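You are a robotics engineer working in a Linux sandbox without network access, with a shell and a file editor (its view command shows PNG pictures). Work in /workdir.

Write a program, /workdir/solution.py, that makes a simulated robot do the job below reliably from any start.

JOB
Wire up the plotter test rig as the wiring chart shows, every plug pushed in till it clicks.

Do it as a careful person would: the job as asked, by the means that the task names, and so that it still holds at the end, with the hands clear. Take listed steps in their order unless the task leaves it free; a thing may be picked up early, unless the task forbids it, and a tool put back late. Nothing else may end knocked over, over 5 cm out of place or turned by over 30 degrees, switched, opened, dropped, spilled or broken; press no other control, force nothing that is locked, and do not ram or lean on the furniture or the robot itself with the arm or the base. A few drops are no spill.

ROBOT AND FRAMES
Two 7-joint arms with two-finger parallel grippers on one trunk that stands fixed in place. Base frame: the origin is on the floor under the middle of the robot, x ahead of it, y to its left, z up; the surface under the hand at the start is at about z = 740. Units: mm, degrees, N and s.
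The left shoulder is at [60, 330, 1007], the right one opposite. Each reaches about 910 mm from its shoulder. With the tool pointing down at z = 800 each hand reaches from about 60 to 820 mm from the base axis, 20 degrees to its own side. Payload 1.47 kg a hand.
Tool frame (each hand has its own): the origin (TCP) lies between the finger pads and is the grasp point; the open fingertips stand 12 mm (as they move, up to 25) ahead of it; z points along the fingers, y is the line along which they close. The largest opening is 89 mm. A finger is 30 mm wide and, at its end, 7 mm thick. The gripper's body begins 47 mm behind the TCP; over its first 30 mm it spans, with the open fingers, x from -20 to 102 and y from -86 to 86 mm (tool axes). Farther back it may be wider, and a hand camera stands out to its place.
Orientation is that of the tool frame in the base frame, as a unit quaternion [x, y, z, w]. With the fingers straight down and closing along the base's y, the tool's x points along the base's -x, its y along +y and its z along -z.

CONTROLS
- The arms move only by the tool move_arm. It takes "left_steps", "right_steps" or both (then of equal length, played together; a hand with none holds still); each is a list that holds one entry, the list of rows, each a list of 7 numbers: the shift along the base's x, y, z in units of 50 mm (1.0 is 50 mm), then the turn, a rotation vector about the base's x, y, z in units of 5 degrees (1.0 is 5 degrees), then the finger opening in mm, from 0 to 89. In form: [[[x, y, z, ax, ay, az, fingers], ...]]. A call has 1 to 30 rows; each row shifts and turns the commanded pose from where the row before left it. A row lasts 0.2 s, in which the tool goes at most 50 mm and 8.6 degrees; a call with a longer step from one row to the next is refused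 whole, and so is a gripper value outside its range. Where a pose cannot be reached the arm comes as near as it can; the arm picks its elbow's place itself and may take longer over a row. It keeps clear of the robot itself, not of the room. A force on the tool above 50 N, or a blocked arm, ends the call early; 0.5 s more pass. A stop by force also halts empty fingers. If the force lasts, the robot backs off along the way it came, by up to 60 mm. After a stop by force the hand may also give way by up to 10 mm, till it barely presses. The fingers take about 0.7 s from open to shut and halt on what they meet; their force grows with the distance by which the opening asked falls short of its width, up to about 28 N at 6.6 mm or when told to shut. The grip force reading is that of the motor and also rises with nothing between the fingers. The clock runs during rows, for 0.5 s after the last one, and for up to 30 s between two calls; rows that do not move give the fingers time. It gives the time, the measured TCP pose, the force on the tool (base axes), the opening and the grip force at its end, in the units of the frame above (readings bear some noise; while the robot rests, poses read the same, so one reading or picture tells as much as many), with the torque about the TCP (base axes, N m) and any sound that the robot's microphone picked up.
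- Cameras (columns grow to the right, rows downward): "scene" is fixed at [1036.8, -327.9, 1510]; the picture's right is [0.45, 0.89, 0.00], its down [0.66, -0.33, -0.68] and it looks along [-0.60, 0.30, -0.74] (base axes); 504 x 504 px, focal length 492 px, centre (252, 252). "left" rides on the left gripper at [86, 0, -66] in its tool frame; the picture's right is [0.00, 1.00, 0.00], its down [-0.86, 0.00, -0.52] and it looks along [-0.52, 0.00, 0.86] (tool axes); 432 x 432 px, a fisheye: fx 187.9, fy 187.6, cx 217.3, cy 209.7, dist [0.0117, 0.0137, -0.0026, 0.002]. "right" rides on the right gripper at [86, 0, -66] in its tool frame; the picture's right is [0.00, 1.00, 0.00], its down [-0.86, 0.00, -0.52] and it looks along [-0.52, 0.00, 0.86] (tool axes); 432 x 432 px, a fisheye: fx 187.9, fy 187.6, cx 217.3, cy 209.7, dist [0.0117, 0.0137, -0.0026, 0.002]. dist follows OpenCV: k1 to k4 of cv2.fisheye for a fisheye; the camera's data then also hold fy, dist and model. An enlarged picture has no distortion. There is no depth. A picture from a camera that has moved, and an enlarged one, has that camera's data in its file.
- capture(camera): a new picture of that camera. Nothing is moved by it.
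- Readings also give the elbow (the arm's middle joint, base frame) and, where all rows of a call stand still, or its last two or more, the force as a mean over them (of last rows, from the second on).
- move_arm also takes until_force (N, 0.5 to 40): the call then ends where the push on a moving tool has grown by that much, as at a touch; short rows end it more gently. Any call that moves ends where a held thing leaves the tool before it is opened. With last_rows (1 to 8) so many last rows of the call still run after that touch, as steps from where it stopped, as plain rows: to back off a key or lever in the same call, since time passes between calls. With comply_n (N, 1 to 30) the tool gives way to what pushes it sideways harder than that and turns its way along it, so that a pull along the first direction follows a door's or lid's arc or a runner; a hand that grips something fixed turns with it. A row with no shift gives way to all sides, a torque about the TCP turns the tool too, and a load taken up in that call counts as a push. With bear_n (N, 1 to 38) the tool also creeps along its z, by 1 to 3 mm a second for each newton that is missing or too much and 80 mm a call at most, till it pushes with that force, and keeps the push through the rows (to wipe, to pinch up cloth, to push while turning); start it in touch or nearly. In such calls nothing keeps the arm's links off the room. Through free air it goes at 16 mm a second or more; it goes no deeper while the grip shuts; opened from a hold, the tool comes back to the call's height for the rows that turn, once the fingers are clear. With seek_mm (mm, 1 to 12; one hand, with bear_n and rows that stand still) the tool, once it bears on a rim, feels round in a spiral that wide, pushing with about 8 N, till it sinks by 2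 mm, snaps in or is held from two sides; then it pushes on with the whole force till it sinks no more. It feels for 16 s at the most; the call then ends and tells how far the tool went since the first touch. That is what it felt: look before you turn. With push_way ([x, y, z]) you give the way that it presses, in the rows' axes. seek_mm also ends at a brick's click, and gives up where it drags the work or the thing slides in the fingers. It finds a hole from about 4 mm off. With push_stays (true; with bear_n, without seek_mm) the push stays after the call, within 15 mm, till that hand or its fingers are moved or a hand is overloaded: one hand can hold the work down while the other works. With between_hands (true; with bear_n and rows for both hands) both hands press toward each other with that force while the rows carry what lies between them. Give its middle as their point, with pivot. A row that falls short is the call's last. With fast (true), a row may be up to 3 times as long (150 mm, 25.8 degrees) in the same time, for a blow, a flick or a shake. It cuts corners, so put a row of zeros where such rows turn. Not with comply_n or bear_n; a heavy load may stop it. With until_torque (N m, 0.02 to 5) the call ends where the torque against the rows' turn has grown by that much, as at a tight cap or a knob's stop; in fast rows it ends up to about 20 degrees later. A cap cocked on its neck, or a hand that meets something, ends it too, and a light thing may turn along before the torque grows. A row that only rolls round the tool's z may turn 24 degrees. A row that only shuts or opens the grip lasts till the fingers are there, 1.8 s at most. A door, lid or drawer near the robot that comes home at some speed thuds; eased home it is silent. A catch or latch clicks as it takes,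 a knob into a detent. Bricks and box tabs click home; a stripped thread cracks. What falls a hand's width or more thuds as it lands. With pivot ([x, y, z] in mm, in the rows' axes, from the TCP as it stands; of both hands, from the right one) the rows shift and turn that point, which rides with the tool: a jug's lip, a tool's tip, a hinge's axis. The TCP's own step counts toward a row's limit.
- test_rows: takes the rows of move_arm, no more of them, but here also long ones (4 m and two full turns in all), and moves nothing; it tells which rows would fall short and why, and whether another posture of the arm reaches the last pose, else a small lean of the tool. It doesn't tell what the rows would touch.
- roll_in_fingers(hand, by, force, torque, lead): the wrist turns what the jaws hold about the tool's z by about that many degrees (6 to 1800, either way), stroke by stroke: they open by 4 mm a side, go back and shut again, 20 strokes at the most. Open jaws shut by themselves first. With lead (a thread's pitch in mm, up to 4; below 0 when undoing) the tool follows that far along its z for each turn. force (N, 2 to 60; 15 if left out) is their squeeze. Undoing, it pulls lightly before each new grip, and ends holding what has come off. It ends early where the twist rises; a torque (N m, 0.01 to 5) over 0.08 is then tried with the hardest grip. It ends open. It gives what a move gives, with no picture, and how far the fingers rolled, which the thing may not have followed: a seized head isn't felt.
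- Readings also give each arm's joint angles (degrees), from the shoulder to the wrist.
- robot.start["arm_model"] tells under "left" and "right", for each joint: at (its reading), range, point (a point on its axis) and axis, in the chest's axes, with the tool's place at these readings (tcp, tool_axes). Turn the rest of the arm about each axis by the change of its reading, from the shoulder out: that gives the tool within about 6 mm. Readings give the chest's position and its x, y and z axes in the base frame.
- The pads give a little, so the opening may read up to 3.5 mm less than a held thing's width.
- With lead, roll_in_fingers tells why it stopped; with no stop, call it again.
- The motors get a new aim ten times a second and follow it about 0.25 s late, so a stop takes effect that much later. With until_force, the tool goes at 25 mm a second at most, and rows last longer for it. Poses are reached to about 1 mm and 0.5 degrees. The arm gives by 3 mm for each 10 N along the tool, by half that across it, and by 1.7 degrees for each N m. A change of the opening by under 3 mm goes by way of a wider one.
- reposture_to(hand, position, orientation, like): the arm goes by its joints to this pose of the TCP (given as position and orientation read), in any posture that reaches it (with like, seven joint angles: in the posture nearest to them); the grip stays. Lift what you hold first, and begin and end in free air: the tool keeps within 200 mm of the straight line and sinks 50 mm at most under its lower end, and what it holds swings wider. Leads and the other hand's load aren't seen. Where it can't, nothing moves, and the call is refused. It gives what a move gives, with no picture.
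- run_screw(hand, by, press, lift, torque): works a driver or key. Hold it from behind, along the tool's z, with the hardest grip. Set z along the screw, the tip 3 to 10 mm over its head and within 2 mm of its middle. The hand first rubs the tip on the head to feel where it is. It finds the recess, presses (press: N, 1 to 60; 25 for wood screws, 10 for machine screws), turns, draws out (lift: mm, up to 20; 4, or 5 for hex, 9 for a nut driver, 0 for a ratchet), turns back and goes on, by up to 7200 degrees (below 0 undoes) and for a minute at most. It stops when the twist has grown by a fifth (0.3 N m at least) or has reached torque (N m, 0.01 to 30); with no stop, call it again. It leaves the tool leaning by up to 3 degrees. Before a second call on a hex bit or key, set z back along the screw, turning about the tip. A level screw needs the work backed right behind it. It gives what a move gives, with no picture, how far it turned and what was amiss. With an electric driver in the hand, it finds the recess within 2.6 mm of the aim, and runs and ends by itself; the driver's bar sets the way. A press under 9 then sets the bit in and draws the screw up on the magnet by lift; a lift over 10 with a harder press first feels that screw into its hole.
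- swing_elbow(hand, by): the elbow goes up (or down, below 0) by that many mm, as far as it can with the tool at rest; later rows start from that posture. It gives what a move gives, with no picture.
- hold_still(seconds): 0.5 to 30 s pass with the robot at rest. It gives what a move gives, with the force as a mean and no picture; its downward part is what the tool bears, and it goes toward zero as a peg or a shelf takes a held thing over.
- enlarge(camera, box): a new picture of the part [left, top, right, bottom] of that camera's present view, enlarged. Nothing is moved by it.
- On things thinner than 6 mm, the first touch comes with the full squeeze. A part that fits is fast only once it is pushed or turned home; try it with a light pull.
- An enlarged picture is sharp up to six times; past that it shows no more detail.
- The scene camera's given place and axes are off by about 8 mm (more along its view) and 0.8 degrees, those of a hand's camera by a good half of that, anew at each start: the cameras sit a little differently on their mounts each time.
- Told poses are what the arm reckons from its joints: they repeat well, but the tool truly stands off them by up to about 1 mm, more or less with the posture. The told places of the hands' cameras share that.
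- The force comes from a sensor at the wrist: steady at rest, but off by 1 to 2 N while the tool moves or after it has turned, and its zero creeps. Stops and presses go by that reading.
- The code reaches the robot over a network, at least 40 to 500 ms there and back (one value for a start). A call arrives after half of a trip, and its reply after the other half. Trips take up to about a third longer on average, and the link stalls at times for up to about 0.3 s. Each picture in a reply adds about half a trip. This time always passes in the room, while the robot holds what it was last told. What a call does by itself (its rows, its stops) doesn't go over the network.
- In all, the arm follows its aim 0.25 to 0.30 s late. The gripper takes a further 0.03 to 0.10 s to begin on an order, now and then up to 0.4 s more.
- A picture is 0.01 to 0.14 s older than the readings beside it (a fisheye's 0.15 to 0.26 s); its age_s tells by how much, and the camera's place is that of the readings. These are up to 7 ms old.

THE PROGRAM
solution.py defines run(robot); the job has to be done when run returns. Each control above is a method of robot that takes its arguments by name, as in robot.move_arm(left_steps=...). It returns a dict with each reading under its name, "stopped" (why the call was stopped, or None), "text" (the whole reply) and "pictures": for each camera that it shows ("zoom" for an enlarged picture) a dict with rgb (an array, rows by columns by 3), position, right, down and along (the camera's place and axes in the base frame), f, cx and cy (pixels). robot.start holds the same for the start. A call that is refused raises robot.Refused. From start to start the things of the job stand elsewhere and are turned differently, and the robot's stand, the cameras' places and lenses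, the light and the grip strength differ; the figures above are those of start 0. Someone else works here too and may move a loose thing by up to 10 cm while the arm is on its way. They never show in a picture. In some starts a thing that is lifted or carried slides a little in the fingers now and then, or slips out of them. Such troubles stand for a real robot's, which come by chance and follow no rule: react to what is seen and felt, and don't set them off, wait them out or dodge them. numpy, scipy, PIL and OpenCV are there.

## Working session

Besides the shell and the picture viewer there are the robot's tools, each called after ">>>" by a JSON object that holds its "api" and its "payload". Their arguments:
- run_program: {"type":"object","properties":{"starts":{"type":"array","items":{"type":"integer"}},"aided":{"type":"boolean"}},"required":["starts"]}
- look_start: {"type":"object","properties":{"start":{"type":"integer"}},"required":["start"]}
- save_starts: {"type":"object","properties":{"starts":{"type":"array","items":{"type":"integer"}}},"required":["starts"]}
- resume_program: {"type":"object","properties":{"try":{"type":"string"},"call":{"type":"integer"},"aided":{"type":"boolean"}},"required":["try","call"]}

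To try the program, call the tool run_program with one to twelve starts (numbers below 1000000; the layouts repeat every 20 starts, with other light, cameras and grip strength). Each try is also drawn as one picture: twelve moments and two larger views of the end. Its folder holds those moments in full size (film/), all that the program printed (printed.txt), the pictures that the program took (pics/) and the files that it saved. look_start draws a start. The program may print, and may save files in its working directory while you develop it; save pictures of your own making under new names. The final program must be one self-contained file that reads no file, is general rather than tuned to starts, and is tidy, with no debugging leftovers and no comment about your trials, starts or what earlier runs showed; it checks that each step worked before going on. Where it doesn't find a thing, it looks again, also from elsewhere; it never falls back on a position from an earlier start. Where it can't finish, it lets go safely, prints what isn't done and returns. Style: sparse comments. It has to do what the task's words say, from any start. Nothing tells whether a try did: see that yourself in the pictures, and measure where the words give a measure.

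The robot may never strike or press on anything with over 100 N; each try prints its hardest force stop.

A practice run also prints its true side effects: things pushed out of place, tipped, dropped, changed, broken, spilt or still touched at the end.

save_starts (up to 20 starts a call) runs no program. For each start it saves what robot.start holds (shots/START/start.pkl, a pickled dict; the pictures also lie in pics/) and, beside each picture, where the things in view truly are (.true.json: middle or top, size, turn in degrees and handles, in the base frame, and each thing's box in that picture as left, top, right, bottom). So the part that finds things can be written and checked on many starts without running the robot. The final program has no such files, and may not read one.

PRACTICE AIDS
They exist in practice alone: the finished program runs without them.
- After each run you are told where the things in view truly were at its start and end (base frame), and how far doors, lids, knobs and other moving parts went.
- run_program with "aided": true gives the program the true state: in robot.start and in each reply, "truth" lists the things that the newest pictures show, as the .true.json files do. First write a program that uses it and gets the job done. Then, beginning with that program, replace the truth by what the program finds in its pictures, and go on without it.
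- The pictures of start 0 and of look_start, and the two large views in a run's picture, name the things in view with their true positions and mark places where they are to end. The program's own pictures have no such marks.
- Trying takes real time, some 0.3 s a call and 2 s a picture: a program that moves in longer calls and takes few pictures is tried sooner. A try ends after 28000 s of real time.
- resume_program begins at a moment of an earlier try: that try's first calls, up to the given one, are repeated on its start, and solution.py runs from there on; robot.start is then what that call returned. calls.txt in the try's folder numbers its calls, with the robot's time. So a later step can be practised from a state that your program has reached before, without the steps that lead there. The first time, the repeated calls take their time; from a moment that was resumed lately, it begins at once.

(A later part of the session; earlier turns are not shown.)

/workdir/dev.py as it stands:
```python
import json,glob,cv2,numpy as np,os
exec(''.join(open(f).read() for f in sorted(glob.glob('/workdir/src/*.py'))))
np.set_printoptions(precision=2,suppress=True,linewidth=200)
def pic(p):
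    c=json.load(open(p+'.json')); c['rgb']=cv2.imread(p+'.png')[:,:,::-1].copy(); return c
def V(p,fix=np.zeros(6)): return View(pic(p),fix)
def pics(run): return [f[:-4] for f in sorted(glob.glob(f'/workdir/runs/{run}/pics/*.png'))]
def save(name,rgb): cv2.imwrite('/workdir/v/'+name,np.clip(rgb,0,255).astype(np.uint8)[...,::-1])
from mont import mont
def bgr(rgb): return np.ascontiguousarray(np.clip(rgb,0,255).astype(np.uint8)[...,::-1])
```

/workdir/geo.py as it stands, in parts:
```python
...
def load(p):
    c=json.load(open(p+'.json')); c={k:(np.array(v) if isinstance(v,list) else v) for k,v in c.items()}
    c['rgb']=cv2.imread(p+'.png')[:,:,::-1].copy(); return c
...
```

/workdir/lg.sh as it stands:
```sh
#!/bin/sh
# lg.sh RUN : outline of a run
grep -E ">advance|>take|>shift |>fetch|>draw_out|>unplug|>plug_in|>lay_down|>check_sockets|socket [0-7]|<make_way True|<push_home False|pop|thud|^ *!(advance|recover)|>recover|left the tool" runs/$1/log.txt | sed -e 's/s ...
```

View /workdir/v/a.png

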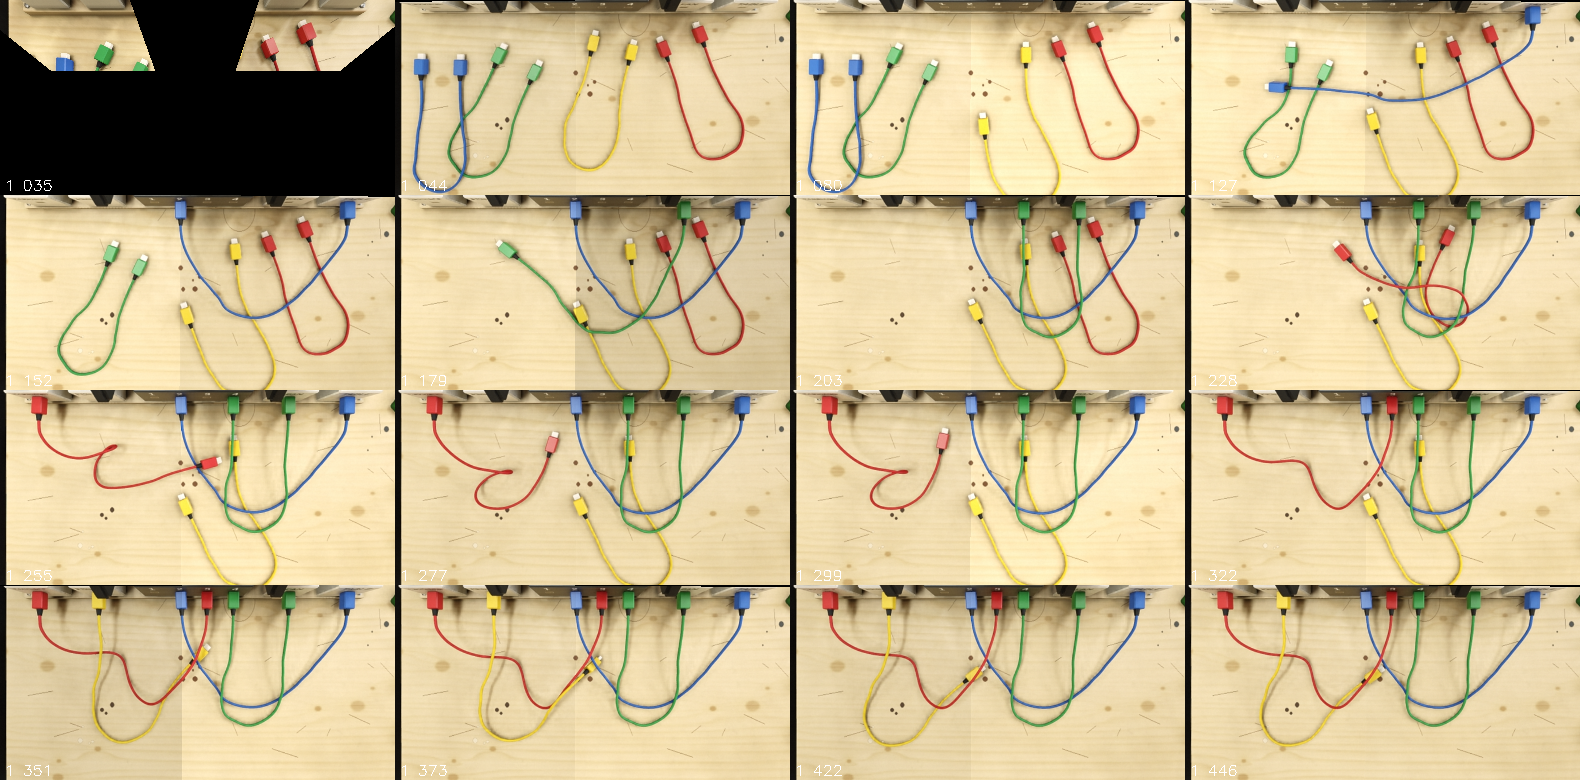

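```bash
cd /workdir && python3 - <<'E'
import pickle,numpy as np
for s in range(20):
    r=pickle.load(open(f'shots/{s}/start.pkl','rb'))
    print(s,np.round(r['left_position']),np.round(r['left_joint angles']),np.round(r['right_position']),np.round(r['right_joint angles']))
for side in ('left','right'):
  print([j['range'] for j in r['arm_model'][side]['joints']] if 'joints' in r['arm_model'][side] else r['arm_model'][side])
E
cat reach.py | head -60; ./lg.sh 011_start0 | tr '\n' ';' | sed 's/; >advance/\n>adv/g; s/ \[ *0\. 0\. / /g' | cut -c1-420
```

```text
0 [ 378.  100. 1104.] [  42.  -16.   -5.  111.   -2.   85. -143.] [ 415. -205. 1043.] [  80.  -33.  -48.  123.  -24.   81. -138.]
1 [ 449.  112. 1098.] [  83.   -9.  -48.  102.   -7.   84. -145.] [ 665. -330.  966.] [ -43.   45.   67.   79.  -41.   82. -158.]
2 [ 381.   90. 1057.] [  49.  -16.  -11.  118.   -3.   77. -140.] [ 550. -330. 1057.] [ 104.  -30.  -84.   98.  -30.   86. -157.]
3 [ 360.  154. 1084.] [  60.  -28.  -23.  122.  -10.   84. -139.] [ 550. -330. 1084.] [ 108.  -40.  -78.   92.  -39.   96. -151.]
4 [ 388.   50. 1058.] [  36.   -9.    4.  112.    1.   77. -140.] [ 434. -330. 1059.] [-64. -35.  48. 121.  25.  85. 156.]
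5 [ 358.  160. 1107.] [  61.  -28.  -23.  118.  -11.   88. -139.] [ 424. -187. 1032.] [  81.  -28.  -49.  123.  -21.   78. -139.]
6 [ 423.  189. 1053.] [  39.  -18.  -15.  121.   -5.   77. -154.] [ 406. -222. 1056.] [  78.  -36.  -45.  123.  -25.   84. -139.]
7 [ 378.  103. 1096.] [  51.  -17.  -13.  113.   -4.   84. -141.] [ 420. -194. 1014.] [  81.  -30.  -50.  126.  -23.   75. -139.]
8 [ 380.   95. 1062.] [  50.  -16.  -12.  118.   -3.   78. -140.] [ 353. -170. 1119.] [  64.  -31.  -25.  117.  -12.   91. -138.]
9 [ 412.  212. 1058.] [  84.  -37.  -48.  121.  -27.   85. -136.] [ 383.  -85. 1076.] [  46.  -14.   -8.  114.   -2.   80. -141.]
10 [ 381.   90. 1112.] [  49.  -15.  -10.  108.   -3.   86. -141.] [ 402. -231. 1106.] [  78.  -36.  -42.  116.  -23.   92. -140.]
11 [ 376.  108. 1083.] [  53.  -19.  -14.  116.   -5.   82. -141.] [ 550. -330. 1083.] [ 106.  -35.  -81.   93.  -34.   92. -154.]
12 [ 430.  169. 1020.] [  39.  -15.  -14.  123.   -4.   72. -153.] [ 398. -237. 1080.] [  77.  -39.  -43.  121.  -25.   90. -139.]
13 [ 360.  155. 1113.] [  61.  -27.  -22.  116.  -10.   89. -139.] [ 354. -169. 1116.] [  64.  -31.  -25.  118.  -12.   91. -138.]
14 [ 380.   93. 1066.] [  39.  -16.   -2.  117.   -1.   79. -143.] [ 482. -314. 1012.] [  73.  -25.  -61.  120.  -22.   74. -159.]
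15 [ 304.  100. 1113.] [  40.  -27.    2.  118.    1.   88. -138.] [ 549. -330.  966.] [ -73.   52.   99.  108.  -52.   85. -143.]
16 [ 371.  126. 1086.] [  61.  -23.  -22.  118.   -8.   83. -139.] [ 422. -191. 1044.] [  82.  -30.  -49.  121.  -22.   80. -138.]
17 [ 498.   68. 1039.] [  17.    6.   14.   98.   -2.   76. -148.] [ 433. -330. 1038.] [  67.  -37.  -51.  124.  -28.   83. -154.]
18 [ 376.  110. 1074.] [  52.  -19.  -14.  118.   -5.   80. -141.] [ 433. -241. 1075.] [  92.  -42.  -54.  116.  -33.   92. -135.]
19 [ 358.  158. 1101.] [  72.  -31.  -30.  119.  -15.   88. -134.] [ 451. -230. 1013.] [  94.  -40.  -62.  122.  -35.   82. -135.]
{'at': [71.87, -30.95, -30.24, 118.88, -15.03, 88.52, -134.32], 'range': [[-175.0, 175.0], [-116.0, 118.0], [-175.0, 175.0], [-3.0, 181.0], [-175.0, 175.0], [-95.0, 178.0], [-175.0, 175.0]], 'point': [[60.0, 330.0, 0.0], [60.0, 330.0, 0.0], [13.1, 473.2, 251.3], [50.4, 444.5, 274.6], [305.2, 212.1, 340.8], [305.2, 212.1, 340.8], [358.3, 157.7, 243.8]], 'axis': [[0.0, 0.0, -1.0], [0.9504, 0.3111, 0.0], [0.16, -0.4887, -0.8576], [0.6866, 0.6793, -0.259], [-0.6983, 0.7154, 0.0253], [0.7156, 0.6985, 0.0002], [-0.0005, 0.0003, 1.0]], 'slides': [False, False, False, False, False, False, False], 'tcp': [358.4, 157.6, 94.0], 'tool_axes': [[-1.0, 0.0003, -0.0005], [0.0003, 1.0, -0.0003], [0.0005, -0.0003, -1.0]]}
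{'at': [94.09, -40.06, -62.0, 121.72, -35.09, 81.71, -135.33], 'range': [[-175.0, 175.0], [-116.0, 118.0], [-175.0, 175.0], [-3.0, 181.0], [-175.0, 175.0], [-95.0, 178.0], [-175.0, 175.0]], 'point': [[60.0, -330.0, 0.0], [60.0, -330.0, 0.0], [73.5, -518.1, 224.2], [118.3, -496.0, 240.1], [397.1, -282.8, 253.1], [397.1, -282.8, 253.1], [451.1, -229.5, 156.0]], 'axis': [[0.0, 0.0, 1.0], [-0.9975, -0.0713, 0.0], [0.0459, -0.642, 0.7653], [-0.5164, 0.6406, 0.5683], [0.7033, 0.6959, -0.1453], [-0.7034, 0.7108, -0.0006], [-0.0004, -0.0013, -1.0]], 'slides': [False, False, False, False, False, False, False], 'tcp': [451.0, -229.7, 6.2], 'tool_axes': [[-1.0, -0.0006, 0.0004], [-0.0006, 1.0, -0.0013], [-0.0004, -0.0013, -1.0]]}
import numpy as np,json
from xlib import *
def need(S,P,R,d=17):
    z=R[:,2]; v=P-S-(247+d)*z; a=v@z; p=np.linalg.norm(v-a*z)
    return np.hypot(a,p-76)
S=np.array([60,330,1007.])
for s in range(20):
    th=[t for c in ['scene','left','right'] for t in json.load(open(f'shots/{s}/pics/000_{c}.true.json'))['things'] if 'wiring' in t['name']][0]['centre']
    out=[]
    for dx in (232,143,57):
        P=np.array([th[0]+dx,th[1]-180-40,779.])
        out.append([int(need(S,P,ori(0,0,r))) for r in (0,25,32,39,45)])
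    print(s,th[:2],out)
 >advance [blue]; >shift [red, [P([729.6 -48.3 746.7] -7.1]), P([795.3 -53.3 747.6] -6.9])]]; >take [red, P([729.6 -48.3 746.7] -7.1]); >lay_down []; <make_way True
>adv [blue]; >shift [yellow, [P([556. 47.8 747.9] 20.1]), P([618. 70.5 747.9] 19.6])]]; >take [yellow, P([556. 47.8 747.9] 20.1]); >lay_down []; <make_way True
>adv [blue]; >take [blue, P([460.8 -50. 746.2] 4.4]); >draw_out []; >plug_in [1]; >unplug [1, 7]; #130 t158 l n8 [516.3, 56.9, 791.1] F [0.1, 0.2, -0.1] g 19.9 pop ; >plug_in [7]
>adv [blue]; >take [blue, P([408.7 -71.6 745.7] 77.7]); >plug_in [1]
>adv [green]; >take [green, P([472.1 41.5 746.5] 54.9]); >draw_out []; >plug_in [6]
>adv [green]; >take [green, P([680.9 -62. 749.5] [ -0. -0. -101.8]); >plug_in [3]
>adv [red]; >take [red, P([566. -82.6 746. ] 28.8]); >draw_out []; >plug_in [4]
>adv [red]; >shift [red, [P([530.2 -65.7 747.5] -70.2])]]; >take [red, P([530.2 -65.7 747.5] -70.2]); >lay_down []
>adv [red]; >take [red, P([450.8 -27.1 746.2] -37.7]); >plug_in [2]
>adv [yellow]; >take [yellow, P([506.6 -88.2 747.2] 60.]); >draw_out []; >plug_in [5]
>adv [yellow]; >shift [yellow, [P([579.9 -41.2 748.6] -73.2])]]; >take [yellow, P([579.9 -41.2 748.6] -73.2]); >lay_down []; #323 t423 l n12 [546.6, -86.1, 811.1] F [3.0, 3.5, -0.9] g 16.0 pop ; #324 t424 l n3 [541.7, -91.5, 784.9] F [0.2, 0.3, -0.4] g 16.0 pop ; >check_sockets [];socket 1 0.0 -0.];socket 2 0.9 [0.9 1. 0. ];socket 3 0.88 [1.1 1. 0.1];socket 4 1.0 [ 1.4 0.4 -0.1];socket 5 0.74 [ 1.2 0.7 -0. ];socket 6
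>adv [blue]; >take [blue, P([581.5 -13.8 747.8] -72.]); >draw_out []; #360 t465 l n28 [293.7, -103.4, 1123.0] F [0.1, -0.9, -0.4] g 16.5 pop ; >plug_in [1]; >unplug [1, 7]; #376 t489 l n8 [516.5, 57.6, 791.1] F [0.0, 0.1, -0.1] g 20.4 pop ; >plug_in [7]; >check_sockets [];socket 2 0.82 [0.9 1. 0. ];socket 3 0.84 [1.4 0.4 0.1];socket 4 1.0 [ 1.8 0.4 -0.1];socket 5 0.77 [ 1.3 0.5 -0. ];socket 6 0.0 [-0. 0. -0.];socket 
>adv [blue]; >shift [blue, [P([548.5 -72.8 745.9] [ -0. -0. -131.5])]]; >unplug [7, 7]; #418 t538 l n8 [772.0, 55.8, 790.4] F [-0.5, 0.2, 0.1] g 19.9 pop ; >draw_out []; >plug_in [7]
>adv [blue]; >shift [blue, [P([546.9 -76.8 745.7] [ -0. -0. -118.9])]]; >unplug [7, 7]; #450 t587 l n8 [772.2, 56.0, 791.6] F [0.3, -0.2, -0.1] g 19.9 pop ; >draw_out []; >plug_in [7]
>adv [blue]; >shift [blue, [P([538.2 -78.4 746.1] [ -0. -0. -135.3])]]; >unplug [7, 7]; #474 t630 l n8 [771.0, 55.6, 791.5] F [0.1, 0.2, 0.1] g 19.9 pop ; >draw_out []; >plug_in [7]
>adv [blue]; >shift [blue, [P([557. -81.9 745.9] [ -0. -0. -119.])]]; >unplug [7, 7]; #497 t672 l n8 [771.1, 55.7, 791.2] F [0.0, 0.0, -0.5] g 19.9 pop ; >draw_out []; >plug_in [7]
>adv [blue]; >shift [blue, [P([543.6 -81.1 745.9] [ -0. -0. -118.6])]]; >unplug [7, 7]; #523 t718 l n8 [772.0, 56.5, 791.7] F [-0.2, 0.4, -0.1] g 19.9 pop ; >draw_out []; >plug_in [7]
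>adv [blue]; >shift [blue, [P([538.4 -85.5 746.1] [ -0. -0. -135.4])]]; >unplug [7, 7]; #547 t760 l n8 [771.6, 56.2, 791.4] F [-0.3, -0.2, 0.1] g 19.9 pop ; >draw_out []; >plug_in [7]
>adv [blue]; >shift [blue, [P([553.8 -89.2 746.3] [ -0. -0. -127.6])]]; >unplug [7, 7]; #582 t814 l n8 [773.0, 56.0, 791.0] F [0.1, -0.1, 0.1] g 19.9 pop ; >draw_out []; >plug_in [7]; <push_home False; !advance the left arm did not get there (it fell short); >recover []; >lay_down []
>adv [green]; >take [green, P([520. 88.7 746.8] -8.2]); >plug_in [6]
>adv [yellow]; >take [yellow, P([ 553.6 -112.9 748.5] -79.]); >plug_in [0]
>adv [blue]; >unplug [0, 0]; #647 t920 l n8 [484.3, 57.5, 795.7] F [0.0, 0.0, 0.1] g 16.0 pop ; >lay_down []
>adv [yellow]; >take [yellow, P([456.5 39.1 747.7] 2.1]); >plug_in [0]
>adv [blue]; >unplug [0, 0]; #691 t971 l n8 [483.8, 57.4, 794.4] F [-0.1, 0.0, 0.3] g 16.0 pop ; >lay_down []
>adv [yellow]; >shift [yellow, [P([474.7 39. 747.4] 0.3])]]; >take [yellow, P([474.7 39. 747.4] 0.3]); >lay_down []
>adv [yellow]; >take [yellow, P([456.6 14.9 747.8] 0.6]); >plug_in [0]; >recover [];
```

View /workdir/runs/011_start5/film.png

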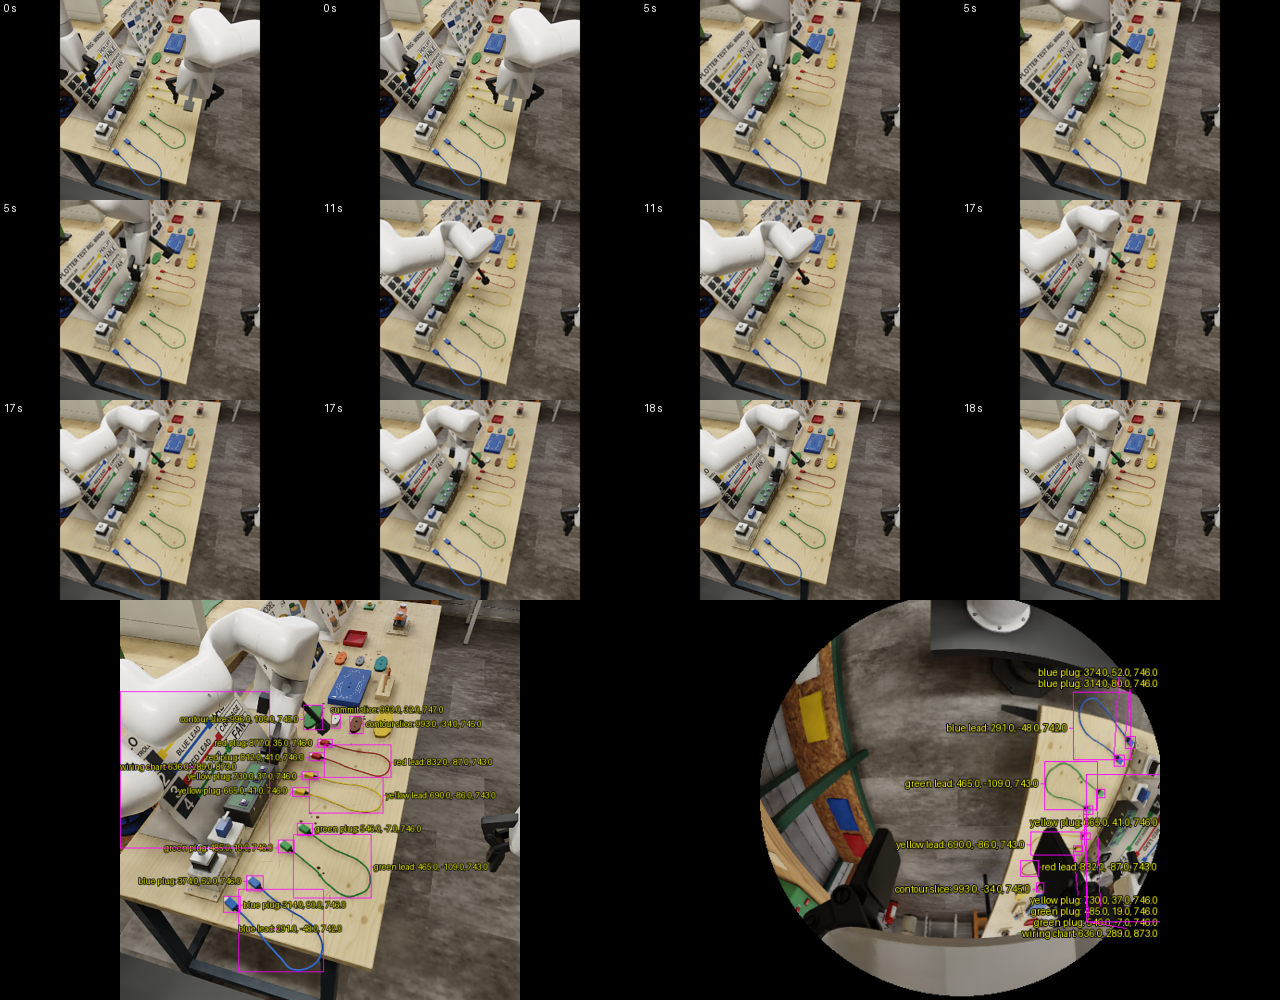

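```bash
cd /workdir && python3 -c "
import pickle
for s in range(20):
    r=pickle.load(open(f'shots/{s}/start.pkl','rb')); print(s,r['left_contact_force'],end=' ')
"; grep -n "#3[012][0-9] " runs/011_start0/log.txt | cut -c1-150 | sed -n 12,40p;  grep -n "#5[89][0-9] \|#60[0-9] " runs/011_start0/log.txt | cut -c1-190; A=1 N=16 python3 ov.py 011_start0
```

```text
0 [0.0, 0.0, 0.0] 1 [0.0, 0.0, 0.0] 2 [0.0, 0.0, 0.0] 3 [0.0, 0.0, 0.0] 4 [0.0, 0.0, 0.0] 5 [0.0, 0.0, 0.0] 6 [0.0, 0.0, 0.0] 7 [0.0, 0.0, 0.0] 8 [0.0, 0.0, 0.0] 9 [0.0, 0.0, 0.0] 10 [0.0, 0.0, 0.0] 11 [0.0, 0.0, 0.0] 12 [0.0, 0.0, 0.0] 13 [0.0, 0.0, 0.0] 14 [0.0, 0.0, 0.0] 15 [0.0, 0.0, 0.0] 16 [0.0, 0.0, 0.0] 17 [0.0, 0.0, 0.0] 18 [0.0, 0.0, 0.0] 19 [0.0, 0.0, 0.0] 615:          #315 enlarge
628:            #316 t413 l n18 [596.0, -37.1, 839.6] F [-0.1, -0.2, -0.2] g 40.0     el [218, 138, 1171]
631:              #318 enlarge
638:            #319 t415 l n3 [595.3, -36.0, 785.9] F [0.1, -0.1, 0.1] g 22.1     el [222, 126, 1151]
639:            #320 t417 l n4 [595.0, -36.1, 766.4] F [0.0, 0.1, 0.0] g 22.1 ['until_force']    el [228, 124, 1142]
640:            #321 t418 l n1 [594.8, -36.4, 766.4] F [-0.2, 0.0, -0.2] g 16.0     el [226, 124, 1143]
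641:          #322 t420 l n5 [578.2, -41.6, 789.1] F [-0.2, -0.2, -0.2] g 16.0     el [212, 126, 1162]
643:          #323 t423 l n12 [546.6, -86.1, 811.1] F [3.0, 3.5, -0.9] g 16.0   pop  el [177, 98, 1153]
644:          #324 t424 l n3 [541.7, -91.5, 784.9] F [0.2, 0.3, -0.4] g 16.0   pop  el [176, 91, 1143]
645:          #325 t426 l n6 [545.5, -88.6, 766.1] F [0.1, -0.2, 0.2] g 16.0 ['until_force'] stopped in row 6 (left hand): the force on the tool chang
646:          #326 t427 l n1 [544.4, -88.9, 768.2] F [-0.1, -0.2, 0.1] g 16.0     el [181, 90, 1134]
648:            #328 t429 l n4 [544.8, -88.9, 812.2] F [0.1, -0.1, -0.5] g 26.0     el [177, 98, 1153]
651:    #329 t436 l n29 [544.2, 83.9, 969.8] F [-0.4, 0.1, 0.5] g 88.8     el [143, 280, 1288]
1100:          #580 t810 l n5 [772.6, 87.0, 790.7] F [-0.1, 0.1, -0.1] g 31.1 ['until_force']    el [320, 256, 1131]
1101:          #581 t812 l n1 [772.5, 87.2, 790.8] F [-0.2, 0.0, 0.5] g 20.4     el [320, 257, 1131]
1102:        #582 t814 l n8 [773.0, 56.0, 791.0] F [0.1, -0.1, 0.1] g 19.9   pop  el [322, 241, 1118]
1104:        #583 t820 l n30 [335.0, -51.6, 1105.1] F [-0.1, 0.0, -0.6] g 19.9     el [157, 190, 1251]
1105:        #584 t822 l n2 [294.6, -60.6, 1111.0] F [0.0, 0.3, -1.1] g 19.9     el [148, 192, 1256]
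1107:        #585 t828 l n30 [773.1, 54.8, 805.9] F [0.2, 0.0, -0.3] g 19.9     el [319, 242, 1124]
1108:        #586 t829 l n1 [772.9, 54.9, 791.4] F [-0.3, 0.2, -0.3] g 19.9     el [322, 240, 1117]
1110:          #587 t830 l n1 [772.0, 56.3, 791.4] F [-0.3, 0.1, -0.4] g 19.9     el [321, 241, 1120]
1111:          #588 t831 l n1 [772.0, 56.3, 790.8] F [-0.1, 0.3, -0.4] g 19.9     el [321, 241, 1120]
1112:          #589 enlarge
1117:        #590 t832 l n2 [773.1, 73.0, 790.8] F [0.1, 0.1, -0.3] g 19.9     el [325, 250, 1117]
1119:          #591 t844 l n3 [774.8, 86.1, 792.1] F [1.3, -1.0, 0.1] g 17.9 ['bear_n', 'seek_mm', 'push_way'] stopped in row 3 (left hand): it sank and bears again, or is held from two side
1121:        #592 t845 l n4 [776.1, 84.9, 791.0] F [-6.4, 19.1, 3.3] g 18.5     el [331, 252, 1103]
1127:      #593 t851 l n25 [436.9, 4.9, 804.3] F [0.3, 0.0, -0.4] g 16.5     el [170, 255, 1273]
1130:      #595 t854 l n4 [415.2, 0.0, 842.9] F [0.0, 0.1, -0.1] g 26.0     el [136, 269, 1288]
1134:        #596 t856 l n11 [543.7, 84.3, 970.4] F [-0.2, 0.7, 0.7] g 88.8     el [149, 310, 1290]
1135:        #598 enlarge
1136:        #600 enlarge
1138:          #602 enlarge
1148:        #603 t862 l n6 [517.9, 69.8, 837.6] F [-0.3, 0.3, 0.3] g 40.0     el [198, 260, 1261]
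1151:          #605 enlarge
1158:        #606 t865 l n3 [516.2, 73.4, 787.5] F [0.0, 0.4, -0.2] g 28.0     el [218, 251, 1246]
1159:        #607 t866 l n4 [517.6, 75.3, 768.2] F [0.3, -0.3, 0.0] g 28.0 ['until_force']    el [226, 248, 1240]
1160:        #608 t867 l n1 [517.8, 75.3, 768.0] F [0.0, 0.0, 0.3] g 16.5     el [226, 248, 1240]
1161:      #609 t869 l n5 [515.1, 58.0, 791.3] F [0.2, -0.5, -0.1] g 16.5     el [218, 247, 1245]
```

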